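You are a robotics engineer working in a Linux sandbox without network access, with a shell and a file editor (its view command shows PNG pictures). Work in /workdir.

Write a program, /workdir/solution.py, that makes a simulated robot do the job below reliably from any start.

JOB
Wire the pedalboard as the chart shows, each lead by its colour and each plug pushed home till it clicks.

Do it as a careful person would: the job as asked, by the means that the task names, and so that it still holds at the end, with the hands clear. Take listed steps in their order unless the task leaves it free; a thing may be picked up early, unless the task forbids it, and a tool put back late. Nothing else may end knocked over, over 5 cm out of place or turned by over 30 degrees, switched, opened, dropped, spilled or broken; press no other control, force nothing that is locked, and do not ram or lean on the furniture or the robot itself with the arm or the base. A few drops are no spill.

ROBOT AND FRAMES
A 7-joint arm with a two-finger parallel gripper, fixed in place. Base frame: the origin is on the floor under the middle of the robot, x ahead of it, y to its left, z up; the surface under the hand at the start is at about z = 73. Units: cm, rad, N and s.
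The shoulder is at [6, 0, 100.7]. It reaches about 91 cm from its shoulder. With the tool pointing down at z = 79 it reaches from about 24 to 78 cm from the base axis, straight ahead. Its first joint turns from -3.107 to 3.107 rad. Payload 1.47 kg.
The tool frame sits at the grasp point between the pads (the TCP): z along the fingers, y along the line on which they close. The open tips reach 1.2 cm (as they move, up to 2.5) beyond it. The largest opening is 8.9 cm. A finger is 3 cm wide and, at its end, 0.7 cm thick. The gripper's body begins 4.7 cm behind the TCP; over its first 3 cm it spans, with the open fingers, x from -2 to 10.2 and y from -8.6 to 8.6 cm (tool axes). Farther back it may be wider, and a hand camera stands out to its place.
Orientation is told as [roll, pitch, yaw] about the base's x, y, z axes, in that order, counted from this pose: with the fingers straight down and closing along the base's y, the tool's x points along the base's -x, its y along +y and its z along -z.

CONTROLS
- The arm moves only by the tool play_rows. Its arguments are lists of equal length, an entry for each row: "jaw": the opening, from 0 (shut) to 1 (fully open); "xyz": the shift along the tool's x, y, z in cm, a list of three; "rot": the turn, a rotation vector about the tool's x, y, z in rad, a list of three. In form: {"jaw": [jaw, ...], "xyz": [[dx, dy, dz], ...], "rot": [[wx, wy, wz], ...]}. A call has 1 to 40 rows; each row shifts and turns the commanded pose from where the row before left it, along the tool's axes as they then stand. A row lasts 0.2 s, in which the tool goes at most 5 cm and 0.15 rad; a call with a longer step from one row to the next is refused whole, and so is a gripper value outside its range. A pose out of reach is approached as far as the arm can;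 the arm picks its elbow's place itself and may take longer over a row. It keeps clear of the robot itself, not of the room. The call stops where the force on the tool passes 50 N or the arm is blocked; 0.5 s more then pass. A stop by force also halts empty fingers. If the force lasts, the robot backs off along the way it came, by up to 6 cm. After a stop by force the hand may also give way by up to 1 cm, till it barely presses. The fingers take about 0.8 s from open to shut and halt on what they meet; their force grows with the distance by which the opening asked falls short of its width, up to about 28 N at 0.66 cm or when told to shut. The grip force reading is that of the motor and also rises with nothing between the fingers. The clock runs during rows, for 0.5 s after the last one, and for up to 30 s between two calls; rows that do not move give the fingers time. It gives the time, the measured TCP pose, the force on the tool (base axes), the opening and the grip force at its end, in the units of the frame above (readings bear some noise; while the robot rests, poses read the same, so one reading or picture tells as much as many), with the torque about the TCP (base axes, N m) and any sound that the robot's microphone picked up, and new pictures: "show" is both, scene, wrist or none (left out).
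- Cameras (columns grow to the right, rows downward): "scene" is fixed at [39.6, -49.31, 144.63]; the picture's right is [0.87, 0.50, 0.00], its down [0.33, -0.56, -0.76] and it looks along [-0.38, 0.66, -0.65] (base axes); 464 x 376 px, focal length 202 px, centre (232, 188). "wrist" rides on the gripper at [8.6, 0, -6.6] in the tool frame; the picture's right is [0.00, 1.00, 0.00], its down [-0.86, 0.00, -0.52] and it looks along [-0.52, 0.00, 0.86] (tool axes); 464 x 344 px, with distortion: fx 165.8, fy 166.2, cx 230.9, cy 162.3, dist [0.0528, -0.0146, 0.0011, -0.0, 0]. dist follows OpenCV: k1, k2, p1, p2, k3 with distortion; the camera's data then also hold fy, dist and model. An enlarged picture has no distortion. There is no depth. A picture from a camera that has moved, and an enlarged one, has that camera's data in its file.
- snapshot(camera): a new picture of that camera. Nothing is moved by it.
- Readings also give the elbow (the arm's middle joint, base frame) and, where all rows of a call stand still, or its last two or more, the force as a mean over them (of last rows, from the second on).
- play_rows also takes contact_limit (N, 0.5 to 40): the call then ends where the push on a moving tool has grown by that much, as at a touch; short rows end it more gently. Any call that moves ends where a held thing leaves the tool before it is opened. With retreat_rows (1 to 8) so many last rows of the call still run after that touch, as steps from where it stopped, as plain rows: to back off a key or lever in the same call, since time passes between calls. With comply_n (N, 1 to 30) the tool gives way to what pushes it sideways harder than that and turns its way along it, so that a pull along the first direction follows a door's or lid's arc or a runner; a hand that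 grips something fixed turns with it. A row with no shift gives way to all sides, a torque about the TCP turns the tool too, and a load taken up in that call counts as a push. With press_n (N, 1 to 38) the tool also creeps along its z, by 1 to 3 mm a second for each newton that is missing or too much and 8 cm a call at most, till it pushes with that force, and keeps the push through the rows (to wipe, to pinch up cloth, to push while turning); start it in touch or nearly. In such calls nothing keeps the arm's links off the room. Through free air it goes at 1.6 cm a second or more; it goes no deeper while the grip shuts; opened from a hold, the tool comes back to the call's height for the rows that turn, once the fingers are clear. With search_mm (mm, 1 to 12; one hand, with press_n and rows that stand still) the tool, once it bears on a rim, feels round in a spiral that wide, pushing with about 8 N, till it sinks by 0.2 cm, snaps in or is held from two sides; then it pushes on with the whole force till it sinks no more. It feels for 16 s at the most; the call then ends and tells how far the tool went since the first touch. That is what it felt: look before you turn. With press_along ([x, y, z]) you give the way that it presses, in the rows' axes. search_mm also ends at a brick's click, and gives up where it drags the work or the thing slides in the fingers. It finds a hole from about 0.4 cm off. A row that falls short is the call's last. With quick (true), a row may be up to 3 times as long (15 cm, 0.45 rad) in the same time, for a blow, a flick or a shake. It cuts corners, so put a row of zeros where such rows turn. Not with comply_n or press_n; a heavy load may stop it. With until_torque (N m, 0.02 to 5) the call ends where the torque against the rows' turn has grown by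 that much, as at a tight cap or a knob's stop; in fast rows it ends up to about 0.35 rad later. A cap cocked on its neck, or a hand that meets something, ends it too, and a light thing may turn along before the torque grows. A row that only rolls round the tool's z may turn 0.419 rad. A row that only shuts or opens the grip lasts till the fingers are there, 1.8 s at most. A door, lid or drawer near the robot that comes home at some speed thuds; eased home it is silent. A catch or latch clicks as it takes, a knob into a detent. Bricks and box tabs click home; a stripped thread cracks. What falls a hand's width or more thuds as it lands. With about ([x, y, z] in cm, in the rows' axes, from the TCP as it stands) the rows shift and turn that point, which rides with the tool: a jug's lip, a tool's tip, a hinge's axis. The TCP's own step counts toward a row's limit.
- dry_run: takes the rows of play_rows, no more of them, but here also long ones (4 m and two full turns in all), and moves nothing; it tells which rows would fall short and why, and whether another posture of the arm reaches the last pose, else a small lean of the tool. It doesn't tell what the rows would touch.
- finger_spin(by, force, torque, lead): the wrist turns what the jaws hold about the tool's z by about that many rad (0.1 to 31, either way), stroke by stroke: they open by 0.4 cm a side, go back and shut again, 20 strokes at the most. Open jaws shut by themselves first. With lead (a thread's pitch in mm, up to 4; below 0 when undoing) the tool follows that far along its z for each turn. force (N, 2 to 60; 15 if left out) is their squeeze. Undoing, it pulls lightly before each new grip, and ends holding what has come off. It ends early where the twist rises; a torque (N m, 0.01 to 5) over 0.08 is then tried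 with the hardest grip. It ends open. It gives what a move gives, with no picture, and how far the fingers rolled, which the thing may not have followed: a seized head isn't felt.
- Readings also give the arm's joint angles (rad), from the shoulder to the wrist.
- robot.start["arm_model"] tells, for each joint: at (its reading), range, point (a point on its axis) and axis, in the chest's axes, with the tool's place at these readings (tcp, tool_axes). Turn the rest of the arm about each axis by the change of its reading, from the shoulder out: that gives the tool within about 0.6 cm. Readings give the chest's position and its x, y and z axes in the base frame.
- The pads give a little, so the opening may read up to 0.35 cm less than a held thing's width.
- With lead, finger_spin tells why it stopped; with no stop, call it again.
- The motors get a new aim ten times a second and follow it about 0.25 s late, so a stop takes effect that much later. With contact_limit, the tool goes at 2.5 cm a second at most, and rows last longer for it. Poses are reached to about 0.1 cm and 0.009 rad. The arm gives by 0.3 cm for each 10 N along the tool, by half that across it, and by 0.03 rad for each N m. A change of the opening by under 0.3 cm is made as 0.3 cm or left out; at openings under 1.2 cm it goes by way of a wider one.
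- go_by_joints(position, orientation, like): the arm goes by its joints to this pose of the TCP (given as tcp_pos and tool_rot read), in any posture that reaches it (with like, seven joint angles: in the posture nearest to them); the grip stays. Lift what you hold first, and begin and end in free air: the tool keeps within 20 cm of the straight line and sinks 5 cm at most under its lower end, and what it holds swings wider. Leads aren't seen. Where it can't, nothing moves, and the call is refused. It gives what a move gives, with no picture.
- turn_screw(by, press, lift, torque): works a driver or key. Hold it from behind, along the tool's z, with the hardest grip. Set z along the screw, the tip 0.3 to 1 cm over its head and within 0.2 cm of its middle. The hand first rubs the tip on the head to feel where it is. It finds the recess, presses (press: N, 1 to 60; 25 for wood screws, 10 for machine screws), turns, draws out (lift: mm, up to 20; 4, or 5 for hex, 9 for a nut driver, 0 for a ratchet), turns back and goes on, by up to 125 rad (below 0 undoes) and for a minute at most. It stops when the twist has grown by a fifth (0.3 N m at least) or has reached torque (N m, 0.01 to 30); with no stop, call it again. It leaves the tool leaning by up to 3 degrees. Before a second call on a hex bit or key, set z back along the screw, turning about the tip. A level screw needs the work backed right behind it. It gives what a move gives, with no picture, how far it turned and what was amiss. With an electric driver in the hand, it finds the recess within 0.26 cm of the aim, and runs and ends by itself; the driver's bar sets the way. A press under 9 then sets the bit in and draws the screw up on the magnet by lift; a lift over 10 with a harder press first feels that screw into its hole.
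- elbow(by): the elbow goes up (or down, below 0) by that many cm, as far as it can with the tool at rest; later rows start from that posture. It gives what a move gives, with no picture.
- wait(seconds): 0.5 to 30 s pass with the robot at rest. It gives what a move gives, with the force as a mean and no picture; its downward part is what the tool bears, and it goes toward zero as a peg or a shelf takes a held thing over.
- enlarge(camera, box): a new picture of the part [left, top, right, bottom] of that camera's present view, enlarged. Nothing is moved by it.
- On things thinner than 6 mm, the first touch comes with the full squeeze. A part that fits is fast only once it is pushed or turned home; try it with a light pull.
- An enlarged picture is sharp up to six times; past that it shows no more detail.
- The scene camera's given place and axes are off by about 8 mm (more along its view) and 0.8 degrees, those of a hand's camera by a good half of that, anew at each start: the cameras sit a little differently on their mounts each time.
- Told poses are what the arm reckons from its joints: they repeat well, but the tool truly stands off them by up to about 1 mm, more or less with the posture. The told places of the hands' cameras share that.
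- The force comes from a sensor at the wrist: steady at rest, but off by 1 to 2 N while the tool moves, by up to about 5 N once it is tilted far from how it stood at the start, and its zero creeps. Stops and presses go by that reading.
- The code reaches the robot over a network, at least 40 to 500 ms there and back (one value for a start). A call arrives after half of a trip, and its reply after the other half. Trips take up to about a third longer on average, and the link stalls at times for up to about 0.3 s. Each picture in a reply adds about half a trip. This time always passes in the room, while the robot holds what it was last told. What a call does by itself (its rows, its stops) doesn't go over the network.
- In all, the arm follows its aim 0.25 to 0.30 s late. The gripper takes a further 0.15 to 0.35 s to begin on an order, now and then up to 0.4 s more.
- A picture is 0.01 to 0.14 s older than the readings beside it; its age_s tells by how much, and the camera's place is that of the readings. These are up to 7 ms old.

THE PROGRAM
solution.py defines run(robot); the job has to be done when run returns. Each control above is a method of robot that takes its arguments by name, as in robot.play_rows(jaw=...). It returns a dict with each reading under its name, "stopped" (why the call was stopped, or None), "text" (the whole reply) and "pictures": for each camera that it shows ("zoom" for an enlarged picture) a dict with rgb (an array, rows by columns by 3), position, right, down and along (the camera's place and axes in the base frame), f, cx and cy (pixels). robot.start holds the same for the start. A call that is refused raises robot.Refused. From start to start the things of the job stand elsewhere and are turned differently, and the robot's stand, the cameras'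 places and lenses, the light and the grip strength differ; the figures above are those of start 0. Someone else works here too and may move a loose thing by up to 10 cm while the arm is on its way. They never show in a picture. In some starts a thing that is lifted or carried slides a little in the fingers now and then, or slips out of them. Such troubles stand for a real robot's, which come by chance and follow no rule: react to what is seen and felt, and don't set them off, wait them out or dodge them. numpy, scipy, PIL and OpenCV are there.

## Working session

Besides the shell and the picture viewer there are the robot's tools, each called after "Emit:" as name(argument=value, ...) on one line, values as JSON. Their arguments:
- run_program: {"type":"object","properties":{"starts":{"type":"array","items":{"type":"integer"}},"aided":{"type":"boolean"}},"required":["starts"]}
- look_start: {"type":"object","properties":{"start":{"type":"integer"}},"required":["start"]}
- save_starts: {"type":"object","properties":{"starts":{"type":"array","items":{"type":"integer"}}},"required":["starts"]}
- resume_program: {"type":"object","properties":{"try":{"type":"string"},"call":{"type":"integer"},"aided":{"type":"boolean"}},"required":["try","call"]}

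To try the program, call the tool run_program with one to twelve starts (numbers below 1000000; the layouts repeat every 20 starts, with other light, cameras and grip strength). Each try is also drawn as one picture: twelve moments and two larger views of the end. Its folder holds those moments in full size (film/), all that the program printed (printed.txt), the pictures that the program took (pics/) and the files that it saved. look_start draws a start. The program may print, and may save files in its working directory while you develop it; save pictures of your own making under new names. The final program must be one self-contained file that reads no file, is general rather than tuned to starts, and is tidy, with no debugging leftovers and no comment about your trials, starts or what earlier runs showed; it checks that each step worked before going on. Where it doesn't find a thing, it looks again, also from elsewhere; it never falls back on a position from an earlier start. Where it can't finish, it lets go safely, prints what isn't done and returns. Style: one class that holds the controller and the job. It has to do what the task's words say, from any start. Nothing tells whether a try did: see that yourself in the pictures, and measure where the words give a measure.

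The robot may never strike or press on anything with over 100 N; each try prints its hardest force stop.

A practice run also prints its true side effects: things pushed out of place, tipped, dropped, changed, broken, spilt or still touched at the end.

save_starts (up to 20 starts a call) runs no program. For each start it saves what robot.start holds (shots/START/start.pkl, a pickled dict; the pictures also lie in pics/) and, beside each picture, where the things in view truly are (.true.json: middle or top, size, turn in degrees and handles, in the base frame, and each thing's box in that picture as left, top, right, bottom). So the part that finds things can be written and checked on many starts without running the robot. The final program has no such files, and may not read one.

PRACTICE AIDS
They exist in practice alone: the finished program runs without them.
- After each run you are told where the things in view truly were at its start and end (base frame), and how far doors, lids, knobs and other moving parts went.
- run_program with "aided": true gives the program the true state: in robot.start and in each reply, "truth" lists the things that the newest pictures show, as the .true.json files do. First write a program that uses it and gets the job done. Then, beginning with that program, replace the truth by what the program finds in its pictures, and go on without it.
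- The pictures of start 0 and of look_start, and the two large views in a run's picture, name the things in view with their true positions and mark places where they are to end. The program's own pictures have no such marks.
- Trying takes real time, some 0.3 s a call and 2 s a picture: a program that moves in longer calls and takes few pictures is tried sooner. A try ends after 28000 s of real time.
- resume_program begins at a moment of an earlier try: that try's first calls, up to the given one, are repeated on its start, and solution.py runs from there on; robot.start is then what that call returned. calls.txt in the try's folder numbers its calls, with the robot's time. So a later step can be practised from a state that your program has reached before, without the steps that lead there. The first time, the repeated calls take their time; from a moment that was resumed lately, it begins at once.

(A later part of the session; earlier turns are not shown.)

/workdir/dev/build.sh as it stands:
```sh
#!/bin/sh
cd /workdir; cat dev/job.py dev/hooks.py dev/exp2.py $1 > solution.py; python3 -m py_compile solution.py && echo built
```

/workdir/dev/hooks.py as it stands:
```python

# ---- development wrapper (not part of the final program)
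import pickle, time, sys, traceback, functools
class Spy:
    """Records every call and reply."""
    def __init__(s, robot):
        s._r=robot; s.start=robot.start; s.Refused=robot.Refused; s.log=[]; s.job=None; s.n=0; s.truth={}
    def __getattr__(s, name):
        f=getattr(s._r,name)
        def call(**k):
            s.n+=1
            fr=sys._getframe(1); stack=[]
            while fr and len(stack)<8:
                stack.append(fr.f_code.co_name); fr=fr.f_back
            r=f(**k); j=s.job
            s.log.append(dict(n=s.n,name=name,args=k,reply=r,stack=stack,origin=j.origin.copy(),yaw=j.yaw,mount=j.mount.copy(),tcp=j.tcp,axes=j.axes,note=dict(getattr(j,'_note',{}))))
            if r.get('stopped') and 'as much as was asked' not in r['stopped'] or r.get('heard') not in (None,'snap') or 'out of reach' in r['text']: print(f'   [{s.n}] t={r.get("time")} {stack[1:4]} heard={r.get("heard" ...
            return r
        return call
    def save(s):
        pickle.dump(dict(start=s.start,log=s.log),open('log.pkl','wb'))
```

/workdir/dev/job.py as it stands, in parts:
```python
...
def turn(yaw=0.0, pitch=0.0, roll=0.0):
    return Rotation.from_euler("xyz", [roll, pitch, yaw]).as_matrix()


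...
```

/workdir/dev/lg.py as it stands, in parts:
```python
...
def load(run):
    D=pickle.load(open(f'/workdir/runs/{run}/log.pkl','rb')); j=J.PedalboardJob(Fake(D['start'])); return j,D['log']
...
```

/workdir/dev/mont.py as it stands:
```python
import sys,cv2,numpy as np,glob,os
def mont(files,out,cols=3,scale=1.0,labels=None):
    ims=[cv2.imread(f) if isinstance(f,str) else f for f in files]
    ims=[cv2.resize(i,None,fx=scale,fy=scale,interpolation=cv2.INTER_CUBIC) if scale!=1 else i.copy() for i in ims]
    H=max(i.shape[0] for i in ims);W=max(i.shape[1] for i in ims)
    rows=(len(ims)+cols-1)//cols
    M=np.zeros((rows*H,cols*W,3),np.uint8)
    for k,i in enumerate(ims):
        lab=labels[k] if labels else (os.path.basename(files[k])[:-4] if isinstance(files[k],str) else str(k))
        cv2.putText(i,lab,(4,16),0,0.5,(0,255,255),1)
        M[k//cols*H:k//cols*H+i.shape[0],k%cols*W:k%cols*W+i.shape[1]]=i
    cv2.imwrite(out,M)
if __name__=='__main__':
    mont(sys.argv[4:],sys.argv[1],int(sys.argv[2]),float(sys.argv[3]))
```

View /workdir/dev/a.png

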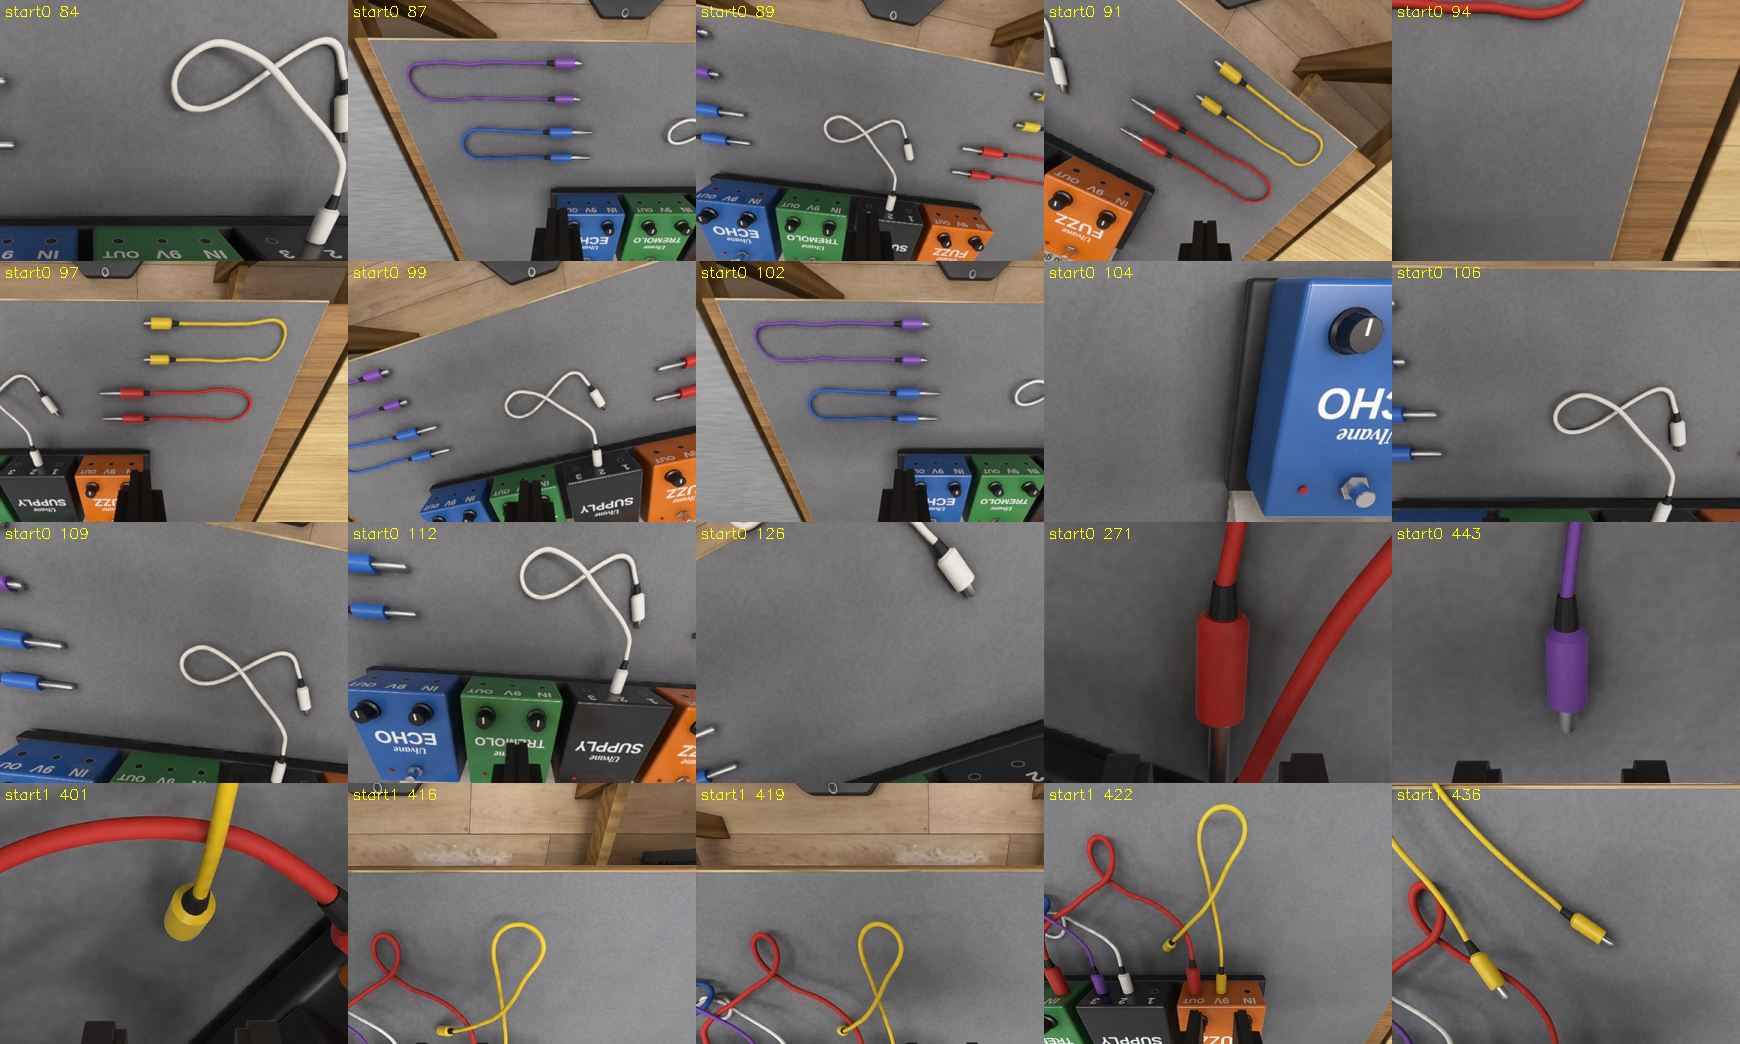

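```bash
cd /workdir/dev; cat > t21.py <<'EOF'
from lg import *
from scipy.spatial.transform import Rotation as R
np.set_printoptions(precision=2,suppress=True,linewidth=200)
j,L=load(sys.argv[1]); aim,ax=j.tcp,j.axes; lo,hi=int(sys.argv[2]),int(sys.argv[3]); prev=np.zeros(3)
for e in L[:hi]:
    r=e['reply']
    if e['name'] not in('play_rows','go_by_joints'): continue
    tcp=np.array(r['tcp_pos']); axes=J.turn(*r['tool_rot'][::-1])@J.POINTING_DOWN
    if e['name']=='go_by_joints': aim=np.array(e['args']['position']); ax=J.turn(e['args']['orientation'][2])@J.POINTING_DOWN
    else:
        for d,w in zip(e['args']['xyz'],e['args']['rot']): aim=aim+ax@d; ax=ax@R.from_rotvec(w).as_matrix()
    rs=r['stopped'] or 'out of reach' in r['text']
    if e['n']>=lo: print(e['n'],'/'.join([s for s in e['stack'] if s not in('go','follow')][:2]),len(e['args'].get('xyz',[])),tcp-aim,(R.from_matrix(axes@ax.T).as_rotvec()*100),'RESET' if rs else '',np.round(r['joint angles'],1)[[0,1,2,6]],r['text'].split('\n')[-1][:80] if 'chest' not in r['text'].split('\n')[-1] else '')
    if rs: aim,ax=tcp,axes
EOF
python3 t21.py 015_start0 380 470
```

```text
380 release/plug_in 5 [-0.03 -0.03  0.07] [0.   0.   0.41]  [ 0.7  0.4 -0.2  2.8] 
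381 travel/put_camera 3 [-0.03 -0.04 -0.  ] [0.   0.   0.41]  [ 0.7  0.3 -0.2  2.8] 
382 travel/put_camera 5 [ 0.05 -0.01  0.14] [0.14 0.14 0.41]  [ 0.5  0.5 -0.2  2.6] 
384 travel/hover 2 [-0.02  0.07  0.12] [0.14 0.14 0.41]  [ 0.5  0.5 -0.2  2.6] 
385 travel/hover 7 [0.01 0.02 0.12] [ 0.19  0.07 -0.03]  [ 0.8  0.4 -0.4  3. ] 
387 take/take 1 [-0.04 -0.08  0.08] [ 0.19  0.07 -0.02]  [ 0.7  0.5 -0.4  3. ] 
388 feel_way/take 13 [-0.02 -0.05  0.12] [ 0.19  0.07 -0.02]  [ 0.7  0.6 -0.4  3. ] 
389 open_to/take 1 [-0.02 -0.05  0.11] [ 0.19  0.07 -0.02]  [ 0.7  0.6 -0.4  3. ] 
391 feel_way/move_held 2 [-0.04 -0.04  0.1 ] [ 0.19  0.07 -0.02]  [ 0.7  0.5 -0.4  3. ] 
392 feel_way/move_held 7 [-0.02 -0.01  0.16] [ 0.19  0.07 -0.02]  [ 0.7  0.5 -0.4  2.9] 
393 feel_way/move_held 13 [-0.05 -0.01  0.25] [0.19 0.07 0.18]  [ 0.8  0.3 -0.4  3. ] 
394 feel_way/move_held 22 [ 0.   -0.05  0.24] [-0.07 -0.64 -0.19]  [ 0.9  0.2 -0.3  2.8] 
395 feel_way/move_held 6 [-0.05 -0.07  0.21] [-0.21 -0.5  -0.19]  [ 0.9  0.3 -0.3  2.8] 
396 feel_way/move_held 6 [-0.04 -0.05  0.18] [-0.14 -0.42 -0.39]  [ 0.9  0.3 -0.3  2.8] 
398 push_home/push_home 3 [-0.03 -0.08  0.21] [-0.36 -0.07 -0.18]  [ 0.9  0.4 -0.3  2.8] 
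399 push_home/push_home 2 [-0.08 -0.07  0.16] [-0.29 -0.28  0.02]  [ 0.9  0.4 -0.3  2.8] 
400 push_home/push_home 4 [-0.11 -0.11  0.16] [-0.36 -0.07 -0.18]  [ 0.9  0.4 -0.3  2.8] 
401 push_home/push_home 4 [-0.13 -0.05  0.17] [-0.29  0.01  0.01]  [ 0.9  0.4 -0.3  2.8] 
402 push_home/push_home 3 [-0.26 -0.2   0.18] [-0.43  0.15  0.21]  [ 0.9  0.4 -0.3  2.8] 
403 push_home/push_home 3 [-0.21 -0.11  0.22] [-0.57  0.29  0.01]  [ 0.9  0.5 -0.3  2.8] 
404 push_home/push_home 3 [-0.46 -0.39  0.21] [-0.79  0.78  0.21]  [ 0.9  0.5 -0.3  2.8] 
405 push_home/push_home 2 [-0.5  -0.43  0.2 ] [-0.65  0.64  0.01]  [ 0.9  0.5 -0.3  2.8] 
406 push_home/push_home 2 [-0.42 -0.34  0.18] [-0.5   0.5   0.01]  [ 0.9  0.5 -0.3  2.8] 
407 push_home/push_home 2 [-0.37 -0.31  0.17] [-0.65  0.64  0.01]  [ 0.9  0.5 -0.3  2.8] 
408 push_home/push_home 2 [-0.38 -0.3   0.15] [-0.65  0.64  0.01]  [ 0.9  0.5 -0.3  2.8] heard: snap
409 release/plug_in 1 [ 0.    0.01 -0.01] [-0.71  0.15 -0.18]  [ 0.9  0.5 -0.3  2.8] 
410 open_to/release 1 [ 0.01  0.02 -0.01] [-0.43 -0.14 -0.18]  [ 0.9  0.5 -0.3  2.8] 
411 release/plug_in 5 [-0.09 -0.07  0.28] [-0.43 -0.14 -0.18]  [ 0.9  0.4 -0.3  2.9] 
412 travel/put_camera 2 [-0.09 -0.04  0.21] [-0.43 -0.14  0.02]  [ 0.9  0.3 -0.3  2.9] 
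413 travel/put_camera 7 [-0.08 -0.08  0.29] [-0.35  0.07  0.01]  [ 0.6  0.2 -0.4  2.5] 
415 travel/hover 2 [-0.02 -0.05  0.3 ] [-0.49 -0.07  0.01]  [ 0.6  0.1 -0.4  2.5] 
416 travel/hover 16 [ 0.09 -0.04  0.31] [-0.07 -0.07  0.22]  [ 0.6  0.1 -0.3  1. ] 
418 take/take 1 [-0.06 -0.04  0.28] [-0.07 -0.07  0.52]  [ 0.6  0.2 -0.3  1. ] 
419 feel_way/take 13 [-0.07 -0.02  0.27] [-0.    0.   -0.18]  [ 0.6  0.3 -0.4  0.9] 
420 open_to/take 1 [-0.08 -0.02  0.26] [-0.    0.   -0.18]  [ 0.6  0.3 -0.4  0.9] 
422 feel_way/move_held 2 [-0.09 -0.05  0.29] [-0.    0.   -0.18]  [ 0.6  0.3 -0.4  0.9] 
423 feel_way/move_held 14 [ 0.   -0.05  0.36] [-0.    0.   -0.18]  [ 0.6  0.1 -0.4  1. ] 
424 feel_way/move_held 23 [-0.05 -0.03  0.34] [-0.28 -0.    0.51]  [ 0.9  0.4 -0.5  2.6] 
425 feel_way/move_held 6 [-0.05  0.01  0.31] [-0.14 -0.14  0.51]  [ 0.8  0.4 -0.4  2.6] 
426 feel_way/move_held 6 [-0.   -0.05  0.34] [-0.14 -0.14  0.71]  [ 0.9  0.5 -0.5  2.6] 
428 push_home/push_home 2 [-0.04  0.    0.29] [-0.28 -0.    0.71]  [ 0.9  0.5 -0.4  2.6] 
429 push_home/push_home 2 [-0.07 -0.01  0.29] [-0.28 -0.    0.71]  [ 0.9  0.5 -0.4  2.6] 
430 push_home/push_home 4 [-0.18 -0.13  0.28] [-0.5   0.49  0.51]  [ 0.8  0.5 -0.4  2.6] 
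431 push_home/push_home 3 [-0.32 -0.29  0.27] [-0.71  0.98  0.71]  [ 0.8  0.5 -0.4  2.6] 
432 push_home/push_home 2 [-0.47 -0.44  0.3 ] [-1.    1.27  0.5 ]  [ 0.8  0.6 -0.4  2.6] 
433 push_home/push_home 2 [-0.55 -0.52  0.29] [-1.    1.41  0.5 ]  [ 0.8  0.6 -0.4  2.6] 
434 push_home/push_home 2 [-0.43 -0.4   0.27] [-0.71  0.99  0.51]  [ 0.8  0.6 -0.4  2.6] heard: snap
435 release/plug_in 1 [-0.02 -0.   -0.01] [-0.5   0.21  0.51]  [ 0.8  0.6 -0.4  2.6] 
436 open_to/release 1 [-0.01  0.01  0.01] [-0.64  0.35  0.51]  [ 0.8  0.6 -0.4  2.6] 
437 release/plug_in 5 [-0.08  0.03  0.36] [-0.14 -0.43  0.51]  [ 0.9  0.4 -0.5  2.6] 
438 travel/put_camera 2 [-0.11  0.02  0.38] [-0.21 -0.5   0.51]  [ 0.9  0.4 -0.5  2.7] 
439 travel/put_camera 4 [-0.04 -0.06  0.31] [-0.14  0.14  0.11]  [ 0.7  0.3 -0.5  2.5] 
441 travel/hover 2 [-0.06 -0.03  0.29] [-0.14  0.14  0.11]  [ 0.8  0.3 -0.6  2.5] 
442 travel/hover 5 [-0.01 -0.05  0.38] [-0.17 -0.1  -0.04]  [ 0.8  0.3 -0.5  2.8] 
444 take/take 1 [-0.03 -0.08  0.35] [-0.    0.   -0.14]  [ 0.8  0.3 -0.5  2.8] 
445 feel_way/take 13 [-0.01  0.    0.42] [-0.07 -0.27 -0.14]  [ 0.8  0.4 -0.5  2.7] 
446 release/let_go 1 [-0.08 -0.04  0.38] [-0.17 -0.1  -0.14]  [ 0.8  0.4 -0.5  2.7] 
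447 open_to/release 1 [-0.07 -0.03  0.39] [-0.07 -0.27 -0.14]  [ 0.8  0.4 -0.5  2.7] 
448 release/let_go 5 [-0.05 -0.04  0.39] [-0.07 -0.27  0.06]  [ 0.8  0.3 -0.5  2.8] 
449 travel/put_camera 4 [-0.1  -0.02  0.42] [-0.07 -0.27 -0.14]  [ 0.9  0.1 -0.6  2.9] 
450 travel/put_camera 3 [-0.05 -0.05  0.46] [-0.    0.    0.21]  [ 0.7  0.4 -0.5  2.5] 
452 travel/hover 2 [-0.04 -0.05  0.46] [ 0.   -0.28  0.01]  [ 0.7  0.4 -0.5  2.5] 
453 travel/hover 5 [-0.06 -0.05  0.39] [-0.27  0.07  0.29]  [ 0.8  0.3 -0.5  2.8] 
455 take/take 1 [-0.03 -0.09  0.4 ] [-0.17 -0.1   0.15]  [ 0.9  0.3 -0.6  2.7] 
456 feel_way/take 13 [-0.06 -0.02  0.51] [-0.17 -0.1   0.15]  [ 0.8  0.5 -0.5  2.7] 
457 release/let_go 1 [-0.03 -0.    0.48] [-0.17 -0.1   0.15]  [ 0.8  0.4 -0.5  2.7] 
458 open_to/release 1 [-0.01 -0.01  0.48] [-0.17 -0.1   0.15]  [ 0.8  0.4 -0.5  2.7] 
459 release/let_go 5 [-0.05 -0.03  0.48] [-0.17 -0.1   0.25]  [ 0.9  0.3 -0.6  2.8] 
460 travel/put_camera 4 [-0.06 -0.04  0.44] [-0.17 -0.1   0.25]  [ 0.9  0.1 -0.6  2.9] 
461 travel/put_camera 3 [-0.08 -0.01  0.42] [-0.28 -0.    0.51]  [ 0.7  0.4 -0.5  2.5] 
463 travel/hover 2 [-0.03 -0.05  0.4 ] [-0.28 -0.    0.51]  [ 0.8  0.4 -0.6  2.5] 
464 travel/hover 5 [-0.    0.01  0.52] [-0.07 -0.27 -0.15]  [ 0.8  0.3 -0.6  2.8] 
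466 take/take 1 [-0.01  0.02  0.49] [-0.17 -0.11 -0.47]  [ 0.9  0.3 -0.6  2.7] 
467 feel_way/take 13 [-0.02 -0.04  0.47] [-0.17 -0.11  0.43]  [ 0.8  0.5 -0.5  2.6] 
468 release/let_go 1 [-0.02 -0.02  0.47] [-0.17 -0.11  0.43]  [ 0.8  0.4 -0.5  2.6] 
469 open_to/release 1 [-0.01 -0.    0.48] [-0.17 -0.11  0.43]  [ 0.8  0.4 -0.5  2.6] 
470 release/let_go 5 [-0.04  0.05  0.52] [-0.12 -0.19  0.43]  [ 0.9  0.3 -0.6  2.7] 
```

```bash
cd /workdir/dev; grep survey ../runs/015_start0/dev.txt | head -5 | cut -c1-250; cat t11.py; grep -vE "  ring|  slide|  carry|survey" ../runs/015_start7/dev.txt | grep -B8 -A4 -E "stopped=[a-z]" | cut -c1-190 | head -50
```

```text
[37 t=72] survey y[-13.5  22.7]h-1.6 y[-17.3  22.7]h-1.6 r[-9.3 19.1]h-1.6 r[-5.5 19.1]h-1.6 w[-13.5   7.4]h1.6 w[-17.3   7.3]h1.6 p[-13.5 -19.7]h1.6 p[-17.3 -19.6]h1.6 b[ -9.3 -20.1]h1.6 b[ -5.5 -20.2]h1.6
[91 t=180] survey y[-13.6  22.6]h-1.6 y[-17.3  22.6]h-1.6 r[-9.4 19. ]h-1.6 r[-5.5 19. ]h-1.6 w[ 3.3 35. ]h-2.4 p[-17.3 -19.7]h1.6 p[-13.5 -19.7]h1.6 b[ -9.3 -20.2]h1.6 b[ -5.5 -20.2]h1.6
[102 t=224] survey y[-13.6  22.7]h-1.6 y[-17.3  22.7]h-1.6 r[-9.4 19.1]h-1.6 r[-5.5 19.1]h-1.6 w[  8.2 -23.2]h3.0 p[-13.6 -19.7]h1.6 p[-17.4 -19.7]h1.6 b[ -9.4 -20.1]h1.6 b[ -5.6 -20.1]h1.6
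[134 t=305] survey y[-13.5  22.7]h-1.6 y[-17.3  22.7]h-1.6 r[-9.3 19. ]h-1.6 r[-5.5 19.1]h-1.6 w[ 7.7 27.2]h-3.0 p[-13.6 -19.7]h1.6 p[-17.4 -19.7]h1.6 b[ -9.4 -20.2]h1.6 b[ -5.6 -20.1]h1.6
[143 t=335] survey y[-13.5  22.6]h-1.6 y[-17.3  22.6]h-1.6 r[-9.3 19. ]h-1.6 r[-5.5 19. ]h-1.6 w[  8.1 -27.1]h2.8 p[-13.5 -19.7]h1.6 p[-17.3 -19.7]h1.6 b[ -5.5 -20.1]h1.6 b[ -9.3 -20.1]h1.6
from lg import *
np.set_printoptions(precision=1,suppress=True,linewidth=200)
import time
for r in sys.argv[1:]:
    j,L=load(r); P=[e for e in pics(L) if 'survey' in e['stack']][:3]
    j.leads=[J.Record(colour=c,kind=J.JACK if c in('red','blue') else J.POWER,free=[0,1],plugged=[],loose=[]) for c in ('red','blue','white','yellow','purple')]
    t=time.time()
    for e in P:
        v=j.paint(setup(j,e)); y=j.local(j.camera(v)[0])[1]/.85; y=24*round(y/24)
        j.note_plugs(v,np.array([-8,y,J.MAT_Z]),17.)
    print(r,round(time.time()-t,1),' '.join(f"{l.colour[0]}{p.centre[:2].round(1)}h{p.heading:.1f}" for l in j.leads for p in l.loose))
[159 t=346] fit red [-6.76 17.49] h0.51 s0.88 | dz0.22 p-0.01 s0.94 err [-0.07 -0.08 -0.02] 0
[162 t=353]   take roll 0.0 gap 0.82 open 1.45 [ 0.   -0.11  0.11] j7 -2.965 q [1.  0.9 0.4]
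[169 t=373]   DROP red 1 [-6.62 -2.16  2.97] 0.0
red lead: the plug slipped out of the fingers
[182 t=397] fit red [-4.75 -1.71] h-0.89 s0.42 | dz0.73 p0.04 s0.71 err [ 0.04 -0.24 -0.04] -20
[185 t=405]   take roll 0.12 gap 0.25 open 1.36 [0.07 0.06 0.31] j7 -2.091 q [0.8 0.7 0.2]
[200 t=434]   rock -1.55 [-2.26  0.1  -0.01] [-19.02  -2.2    5.5 ] -> [-16.19  -1.49   4.  ] False
[202 t=439]   rock -1.35 [-2.17  0.09  0.04] [-19.87  -1.35   5.7 ] -> [-0.35  0.07  0.  ] False
   [208] t=448.5 ['rock', 'rock', 'push_home'] heard=None stopped=stopped in row 5: the force on the tool passed its limit at 52 N (the readings are from after the stop); the c
[208 t=448]   rock 0.95 [0.41 0.06 0.46] [-21.78  -3.54   9.1 ] -> [-8.41 -2.2   2.5 ] False
[209 t=452]   push 6 False 0.0 0.95 [0.41 0.06 0.46] [-21.78  -3.4    9.3 ] max 23.9
[211 t=453]   put back
red lead: the plug did not find its socket
```

```bash
cd /workdir; ls dev runs | head -100; cat final.sh dev/final.sh 2>/dev/null; cat build.sh; wc -l dev/job.py
```

```text
dev:
__pycache__
a.png
b.png
base.py
build.sh
c.png
calls.py
coarse.py
exp1.py
exp2.py
exp3.py
final.sh
geo1.py
geo2.py
held.pkl
hooks.py
job.py
job_t.py
job_v1.py
job_v2.py
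job_v3.py
lg.py
m_scene0.png
m_scene1.png
m_wrist0.png
m_wrist1.png
mont.py
sh.py
t1.py
t10.py
t11.py
t12.py
t13.py
t14.py
t15.py
t16.py
t17.py
t18.py
t19.py
t2.py
t20.py
t21.py
t3.py
t4.py
t5.py
t6.py
t7.py
t8.py
t9.py

runs:
002_start8
003_start8
004_start8
005_start8
006_start7
006_start8
007_start0
007_start1
007_start11
007_start12
007_start13
007_start14
007_start15
007_start18
007_start2
007_start5
007_start7
007_start9
008_start18
008_start7
009_start18
009_start7
010_start0
010_start1
010_start11
010_start2
010_start7
010_start8
011_start20
011_start22
011_start23
011_start24
011_start27
011_start30
012_start20
012_start22
012_start27
012_start43
012_start46
012_start56
013_start100
013_start101
013_start102
013_start103
013_start104
013_start105
013_start106
013_start107
#!/bin/sh
cd /workdir; grep -vE '^\s*self\._(fits|slide|ring|push|seat)' dev/job.py > solution.py
printf '\n\ndef run(robot):\n    PedalboardJob(robot).run()\n' >> solution.py
python3 -m py_compile solution.py && echo final built; awk 'length>120' solution.py | wc -l
1032 dev/job.pycat: build.sh: No such file or directory
```

```bash
cd /workdir; sed -n 1,380p dev/job.py
```

```text
"""Wire the pedalboard as its chart shows. Units are cm, rad and N."""
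from types import SimpleNamespace as Record

import cv2
import numpy as np
from scipy.ndimage import gaussian_filter1d, map_coordinates
from scipy.optimize import least_squares, minimize
from scipy.spatial.transform import Rotation

# The board's frame: origin in the middle of the row of sockets, x into the boxes, y to the left, z up.
BOXES = ("orange", "black", "green", "blue")
BOX_Y = (15.9, 5.3, -5.3, -15.9)
SOCKETS = np.array([[0.0, y + dy, 0.0] for y in BOX_Y for dy in (3.0, 0.0, -3.0)])
TAKES_JACK = [box != "black" and i != 1 for box in BOXES for i in range(3)]
MAT_Z, BOX_TOP, KNOB_TOP = -4.8, 2.6, 4.1
USUAL_SOCKET_HEIGHT = 78.8
BOARD_SECTION = [(0.0, z) for z in np.linspace(MAT_Z, BOX_TOP, 9)] + [(x, KNOB_TOP) for x in np.arange(1.1, 13.0, 1.5)]
BOARD_POINTS = np.array([[x, y, z] for x, z in BOARD_SECTION for y in np.arange(-21.5, 21.6, 0.5)])
CHART_FOOT, CHART_SLOPE = np.array([13.6, 0.0, MAT_Z]), np.array([0.583, 0.0, 0.813])

# The plugs: the pin's length, the length and radius of the coloured body, the black boot's length, the cord's
# radius, and how far behind the body's front it is gripped.
JACK = Record(pin=3.0, length=3.2, radius=0.67, boot=0.94, cord=0.28, setback=2.25)
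POWER = Record(pin=0.95, length=2.4, radius=0.55, boot=0.85, cord=0.18, setback=1.95)
STEM_RADIUS = 0.33

# Hue, its tolerance and the least saturation.
BOX_HUES = {"orange": (21, 9, 0.62), "green": (135, 30, 0.35), "blue": (218, 16, 0.5)}
LEAD_HUES = {"red": (2, 11, 0.4), "yellow": (54, 14, 0.38), "blue": (217, 16, 0.33), "purple": (273, 20, 0.27)}

FULL_OPENING = 8.88
FINGERTIPS = 2.5
SHOULDER = np.array([6.0, 0.0, 100.7])
OUT_OF_REACH = "out of reach"
CAMERA = np.array([8.6, 0.0, -6.6])
POINTING_DOWN = np.diag([-1.0, 1.0, -1.0])
UP = np.array([0.0, 0.0, 1.0])


class Trouble(Exception):
    """A step did not work."""


def turn(yaw=0.0, pitch=0.0, roll=0.0):
    return Rotation.from_euler("xyz", [roll, pitch, yaw]).as_matrix()


def wrap(angle):
    return (angle + np.pi) % (2 * np.pi) - np.pi


def ramp(value, middle, width):
    """A soft step from 0 to 1."""
    return np.clip((value - middle) / width + 0.5, 0.0, 1.0).astype(np.float32)


def hue_map(rgb, hue, tolerance, saturation):
    """How well each pixel has a colour, from 0 to 1."""
    hsv = cv2.cvtColor(np.asarray(rgb, np.float32) / 255, cv2.COLOR_RGB2HSV)
    off = np.abs((hsv[..., 0] - hue + 180) % 360 - 180)
    return ramp(-off, -tolerance, 6) * ramp(hsv[..., 1], saturation, 0.15) * ramp(hsv[..., 2], 0.08, 0.08)


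def plane(origin, across, down, columns, rows):
    """The points of a grid in space, as rows by columns by 3."""
    return origin + columns[None, :, None] * np.asarray(across) + rows[:, None, None] * np.asarray(down)


def zone(heading, first, last, right, left, cell):
    """A filter that averages over a rectangle, given along and across a heading."""
    span = np.arange(-32, 33) * cell
    along, across, _ = np.moveaxis(plane(np.zeros(3), [1, 0, 0], [0, 1, 0], span, span) @ turn(heading), -1, 0)
    inside = (along > first) & (along < last) & (across > right) & (across < left)
    return (inside / inside.sum()).astype(np.float32)


def heading_of(vector):
    return np.arctan2(vector[1], vector[0])


def apart(plug, other):
    return np.linalg.norm(plug.centre[:2] - other.centre[:2])


def axis_of(plug):
    return turn(plug.heading, plug.pitch)[:, 0]


def gap_to_hand(points, opening):
    """How far points in the tool's frame lie outside the gripper."""
    x, y, height = points[:, 0], np.abs(points[:, 1]), -points[:, 2]
    outer = np.interp(height, [-FINGERTIPS, -0.7, 1.67, 2.9, 4.0, 4.7],
                      [opening / 2 + 0.7, opening / 2 + 1.3, 2.8, 4.0, 6.0, 6.5])
    to_fingers = np.max([np.abs(x) - 1.6, (y - outer) * np.where(height > 1.67, 0.6, 1.0), opening / 2 - y,
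                         -FINGERTIPS - height], 0)
    return np.minimum(to_fingers, np.max([-2.2 - x, x - 11.0, y - 6.5, 4.4 - height], 0))


def peak(score):
    """The highest value of a map and its (column, row), to a fraction of a cell."""
    row, column = np.unravel_index(np.argmax(score), score.shape)
    place = np.array([column, row], float)
    for axis, line, at in ((0, score[row], column), (1, score[:, column], row)):
        if 0 < at < len(line) - 1:
            a, b, c = line[at - 1:at + 2]
            place[axis] += 0.5 * (a - c) / min(a - 2 * b + c, -1e-9)
    return float(score[row, column]), place


def highest(steps, scores):
    """Where a curve over some even steps is highest."""
    return steps[0] + (steps[1] - steps[0]) * peak(scores[None])[1][0]


class PedalboardJob:
    """The controller and the job."""

    def __init__(self, robot):
        self.robot = robot
        self.mount, self.aside = np.zeros(6), 0.0
        self.origin, self.yaw, self.height = np.zeros(3), 0.0, USUAL_SOCKET_HEIGHT
        self.jaw = 1.0
        self.grey = np.full(3, 120.0)
        self.leads = []
        self.held = None
        self.clicked = self.board_checked = False
        self.read(robot.start)
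        self.aim, self.aim_axes = self.tcp, self.axes
        self.lens = lens = self.view(robot.start["pictures"]["wrist"])
        lens.position, lens.axes, lens.tool = (lens.position - self.tcp) @ self.axes, self.axes.T @ lens.axes, np.eye(3)

    # ------------------------------------------------------------------ frames

    def place(self, point):
        """From the board's frame to the base frame."""
        return self.origin + np.asarray(point, float) @ turn(self.yaw).T

    def local(self, point):
        """From the base frame to the board's frame."""
        return (np.asarray(point, float) - self.origin) @ turn(self.yaw)

    def facing(self, heading=0.0, pitch=0.0, roll=0.0):
        """The tool's axes, with the camera behind the fingers and the heading counted from the board's x."""
        return turn(self.yaw + heading, pitch, roll) @ POINTING_DOWN

    # ------------------------------------------------------------------ moving

    def read(self, reply):
        self.reply = reply
        self.tcp = np.array(reply["tcp_pos"], float)
        self.axes = turn(*reply["tool_rot"][::-1]) @ POINTING_DOWN
        self.force = np.array(reply["wrist_force"], float)
        self.opening = reply["opening"]
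        self.clicked |= any(sound in str(reply.get("heard")) for sound in ("snap", "click"))
        return reply

    def rows(self, poses, step, swing):
        """Rows that lead through some poses in straight lines, from the pose last asked for."""
        rows, at, axes = [], self.aim, self.aim_axes
        for position, goal in poses:
            spin = Rotation.from_matrix(axes.T @ goal).as_rotvec()
            count = int(max(1, np.ceil(np.linalg.norm(position - at) / step), np.ceil(np.linalg.norm(spin) / swing)))
            shift = (position - at) / count
            for _ in range(count):
                rows.append(((axes.T @ shift).tolist(), (spin / count).tolist()))
                axes = axes @ Rotation.from_rotvec(spin / count).as_matrix()
            at, axes = position, goal
        return rows

    def arguments(self, rows):
        return dict(jaw=[self.jaw] * len(rows), xyz=[row[0] for row in rows], rot=[row[1] for row in rows])

    def follow(self, poses, step=3.0, swing=0.13, **options):
        """Go through some poses; tells why the arm stopped early, or None."""
        rows = self.rows(poses, step, swing)
        for first in range(0, len(rows), 40):
            reply = self.read(self.robot.play_rows(**self.arguments(rows[first:first + 40]), **options))
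            if reply["stopped"] or OUT_OF_REACH in reply["text"]:
                self.aim, self.aim_axes = self.tcp, self.axes
                return reply["stopped"] or OUT_OF_REACH
        self.aim, self.aim_axes = poses[-1]
        return None

    def go(self, position, axes=None, **options):
        return self.follow([(np.asarray(position, float), self.aim_axes if axes is None else axes)], **options)

    def feel_way(self, position, axes, limit, step):
        """Go to a pose unless something lasting is in the way; tells whether the hand got there."""
        before = self.force
        for _ in range(4):
            stopped = self.go(position, axes, step=step, swing=0.12, contact_limit=limit)
            if not stopped:
                return True
            if stopped == OUT_OF_REACH or np.linalg.norm(self.force - before) > 0.6 * limit:
                break
        return False

    def can_follow(self, poses):
        return "short" not in self.robot.dry_run(**self.arguments(self.rows(poses, 8.0, 0.4)))["text"]

    def open_to(self, width):
        self.jaw = width / FULL_OPENING
        self.go(self.aim)

    def bearing(self, position):
        """The direction from the shoulder to a place, counted from the board's x."""
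        return wrap(heading_of(position - SHOULDER) - self.yaw)

    def travel(self, position, heading, side, pitch=0.0, roll=0.0):
        """With an empty hand, go high over the work to a pose.

        The hand faces the board near either end of its last joint's range; side, 1 or -1, tells which end.
        """
        safe = self.origin[2] + 14.0
        if self.tcp[2] < safe - 0.5:
            self.go([*self.aim[:2], safe])
        above = np.array([*position[:2], max(position[2], safe)])
        wrist, joints = side * np.pi + self.bearing(above) - heading, self.reply["joint angles"]
        axes = self.facing(heading, pitch, roll)
        way = [(above, axes), (position, axes)]
        # Past the wrist's range the elbow swings out; unless the arm leans forward, that runs joint 1 to its end.
        lean = abs(wrist) > 2.95 and wrist * heading_of(above - SHOULDER) < 0
        if abs(joints[6] - wrist) > 2.4 or abs(joints[2]) > 0.7 or (lean and joints[1] < 0.1):
            self.wind_wrist(above, np.clip(wrist, -2.7, 2.7), 50.0 if lean else 36.0)
            if lean:
                way.insert(0, (self.aim, axes))
        stopped = self.follow(way, step=4.0)
        if stopped and stopped != OUT_OF_REACH:
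            raise Trouble(f"the arm was stopped on its way ({stopped})")

    def wind_wrist(self, near, angle, least_distance):
        """Go by the joints to an easy posture near a place, with the elbow up and the last joint at an angle."""
        azimuth = heading_of(near - SHOULDER)
        distance = np.clip(np.linalg.norm((near - SHOULDER)[:2]), least_distance, 55.0)
        yaw = float(wrap(azimuth - angle - np.pi))
        for rise in (0.0, 4.0, 10.0, 16.0):
            position = np.array([*(SHOULDER + distance * turn(azimuth)[:, 0])[:2], near[2] + rise])
            if rise:
                self.go([*self.aim[:2], max(self.aim[2], position[2])])
            try:
                self.read(self.robot.go_by_joints(position=position.tolist(), orientation=[0.0, 0.0, yaw],
                                                  like=[float(azimuth), -0.1, 0.0, 2.1, 0.0, 1.1, float(angle)]))
            except self.robot.Refused:
                continue
            arrived = position, turn(yaw) @ POINTING_DOWN
            self.aim, self.aim_axes = (self.tcp, self.axes) if self.reply["stopped"] else arrived
            return
        raise Trouble("the wrist could not be wound round")

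    def put_camera(self, point, heading=0.0, pitch=0.0, roll=0.0, slack=0.3):
        """Bring the hand's camera to a point of the board's frame. The heading may give way by the slack."""
        side = 1 if self.reply["joint angles"][6] > 0 else -1
        position = self.place(point) - self.facing(heading, pitch, roll) @ CAMERA
        excess = side * (self.bearing(position) - heading) + 0.2
        if excess > slack:
            side = -side
        heading += side * max(side * (self.bearing(position) - heading) + 0.2, 0.0)
        self.travel(self.place(point) - self.facing(heading, pitch, roll) @ CAMERA, heading, side, pitch, roll)

    # ------------------------------------------------------------------ seeing

    def view(self, picture, on_hand=True):
        u, _, vt = np.linalg.svd(np.array([picture["right"], picture["down"], picture["along"]]).T)
        return Record(rgb=picture["rgb"], position=np.array(picture["position"], float), axes=u @ vt,
                      focal=np.array([picture["f"], picture.get("fy", picture["f"])]),
                      centre=np.array([picture["cx"], picture["cy"]]), dist=picture.get("dist"),
                      tool=self.axes if on_hand else None)

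    def camera(self, view, mount=None):
        """The place and axes of a view's camera, set right for how it sits on the hand."""
        if view.tool is None:
            return view.position, view.axes
        mount = self.mount if mount is None else mount
        return view.position + view.tool @ mount[:3], view.axes @ Rotation.from_rotvec(mount[3:]).as_matrix()

    def project(self, view, points, mount=None):
        position, axes = self.camera(view, mount)
        seen = (points - position) @ axes
        xy = seen[..., :2] / np.maximum(seen[..., 2:], 1e-3)
        if view.dist is not None:
            k1, k2, p1, p2, k3 = view.dist
            x, y = np.clip(xy[..., :1], -2, 2), np.clip(xy[..., 1:], -2, 2)
            r2 = np.minimum(x * x + y * y, 3.5)
            skew = np.concatenate([2 * p1 * x * y + p2 * (r2 + 2 * x * x), p1 * (r2 + 2 * y * y) + 2 * p2 * x * y], -1)
            xy = xy * (1 + r2 * (k1 + r2 * (k2 + r2 * k3))) + skew
        return xy * view.focal + view.centre

    def sample(self, view, points, image=None):
        """What a view shows at a grid of points; zero outside the picture."""
        pixels = np.clip(self.project(view, points), -99, 9999).astype(np.float32)
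        image = view.rgb if image is None else image
        return cv2.remap(image.astype(np.float32), pixels[..., 0], pixels[..., 1], cv2.INTER_LINEAR)

    def shows(self, view, points, margin=0):
        pixels = self.project(view, points)
        return np.all((pixels >= margin) & (pixels <= np.array(view.rgb.shape[1::-1]) - 1 - margin), axis=-1)

    def snapshot(self, camera="wrist"):
        return self.view(self.robot.snapshot(camera=camera)["pictures"][camera], camera == "wrist")

    def enlarge(self, points, margin=8):
        """An enlarged picture from the hand's camera of the part that holds these points."""
        pixels = self.project(self.lens, (np.asarray(points) - self.tcp) @ self.axes)
        size = np.array(self.lens.rgb.shape[1::-1])
        low, high = np.clip(pixels.min(0) - margin, 0, size), np.clip(pixels.max(0) + margin, 0, size)
        half = np.maximum((high - low) / 2, size / 11)
        middle = np.clip((low + high) / 2, half, size - half)
        box = [int(round(edge)) for edge in (*(middle - half), *(middle + half))]
        return self.view(self.robot.enlarge(camera="wrist", box=box)["pictures"]["zoom"])

    # ------------------------------------------------------------------ the board

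    def guess_board(self, views):
        """Take a rough pose of the board from the tops of its coloured boxes; tells whether they were seen."""
        span = np.arange(-110.0, 111.0)
        floor = plane(UP * (USUAL_SOCKET_HEIGHT + BOX_TOP), [1, 0, 0], [0, 1, 0], span, span)
        found = {name: sum(self.sample(view, floor, hue_map(view.rgb, *hue)) for view in views) / len(views)
                 for name, hue in BOX_HUES.items()}
        near = plane(np.zeros(3), [1, 0, 0], [0, 1, 0], span[82:-82], span[82:-82])
        yaws, scores = np.radians(np.arange(0, 360, 4)), []
        for yaw in yaws:
            x, y, _ = np.moveaxis(near @ turn(yaw), -1, 0)
            roots = []
            for name, seen in found.items():
                beyond = np.maximum(np.abs(x - 6.0) - 6.0, np.abs(y - BOX_Y[BOXES.index(name)]) - 4.7)
                top, rim = beyond < 0, (beyond >= 0) & (beyond < 3)
                fit = cv2.filter2D(seen, -1, (top / top.sum() - 0.7 * rim / rim.sum()).astype(np.float32))
                roots.append(np.sqrt(np.maximum(fit, 0)))
            faces_robot = (floor @ turn(yaw))[..., 0] > np.maximum(0.5 * np.hypot(*floor.T[:2]).T, 30)
            scores.append(np.mean(roots, 0) ** 2 * faces_robot)
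        k, row, column = np.unravel_index(np.argmax(scores), np.shape(scores))
        self.origin, self.yaw = np.array([span[column], span[row], USUAL_SOCKET_HEIGHT]), wrap(yaws[k])
        return scores[k][row, column] > 0.15

    def ring_maps(self, view, radii, half_width=22.0, half_height=1.7, middle=0.0, cell=0.04):
        """How much each point of the boxes' front looks like a socket's ring, for each of some radii."""
        columns, rows = np.arange(-half_width, half_width, cell) + middle, np.arange(-half_height, half_height, cell)
        grid = self.place(plane(np.zeros(3), [0, 1, 0], UP, columns, rows))
        grey = self.sample(view, grid, view.rgb.min(2))
        reach = int(0.56 / cell)
        distance = np.hypot(*np.mgrid[-reach:reach + 1, -reach:reach + 1]) * cell
        inside = self.shows(view, grid).astype(np.uint8)
        whole = cv2.erode(inside, np.ones((2 * reach + 1,) * 2, np.uint8), borderValue=0)
        grey += np.indices(grey.shape).sum(0) % 2 * 4
        maps = [np.pad(cv2.matchTemplate(grey, np.exp(-((distance - radius) / 0.055) ** 2).astype(np.float32),
                                         cv2.TM_CCOEFF_NORMED), reach) * whole for radius in radii]
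        return Record(maps=maps, corner=np.array([columns[0], rows[0]]), cell=cell)

    def empty_sockets(self):
        return [index for index in range(len(SOCKETS)) if not any(index in lead.plugged for lead in self.leads)]

    def find_rings(self, view, slack):
        """The sockets that a view shows, each with its pixel. All may be off together by the slack."""
        rings = self.ring_maps(view, (0.36, 0.41), half_height=slack + 0.9, half_width=20.0 + slack)
        reach, windows = int(slack / rings.cell) + 5, []
        for socket, jack in zip(SOCKETS, TAKES_JACK):
            column, row = np.round((socket[1:] - rings.corner) / rings.cell).astype(int)
            window = rings.maps[jack][row - reach:row + reach + 1, column - reach:column + reach + 1]
            windows.append((window, rings.corner + rings.cell * np.array([column - reach, row - reach])))
        together = sum(cv2.dilate(np.maximum(window - 0.35, 0), np.ones((7, 7), np.uint8)) for window, _ in windows)
        common = np.round(peak(cv2.GaussianBlur(together, (0, 0), 2.0))[1]).astype(int)
        low, found = np.maximum(common - 10, 0), {}
        for index, (window, corner) in enumerate(windows):
            score, at = peak(window[low[1]:common[1] + 11, low[0]:common[0] + 11])
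            if score > 0.6 and index in self.empty_sockets():
                found[index] = self.project(view, self.place([0.0, *(corner + rings.cell * (low + at))]))
        return found

    def fit_board(self, sightings, with_mount):
        """Fit the board's pose, and the camera's seat on the hand if asked, to the rings seen in some views."""
        sightings = [(view, list(found), np.array(list(found.values()))) for view, found in sightings if found]
        height = USUAL_SOCKET_HEIGHT if with_mount else self.height

        def misfit(x):
            mount, errors = (x[4:10] if with_mount else self.mount), x[10:].reshape(-1, 3)
            parts = [x[4:7] / 0.6, x[7:10] / 0.012, errors.ravel() / 0.05, [(x[2] - height) / (3.0 if with_mount else 0.05)]]
            for (view, indices, pixels), error in zip(sightings, errors):
                points = x[:3] + error + SOCKETS[indices] @ turn(x[3]).T
                parts.append((self.project(view, points, mount) - pixels).ravel() / 0.6)
            return np.concatenate(parts)
```

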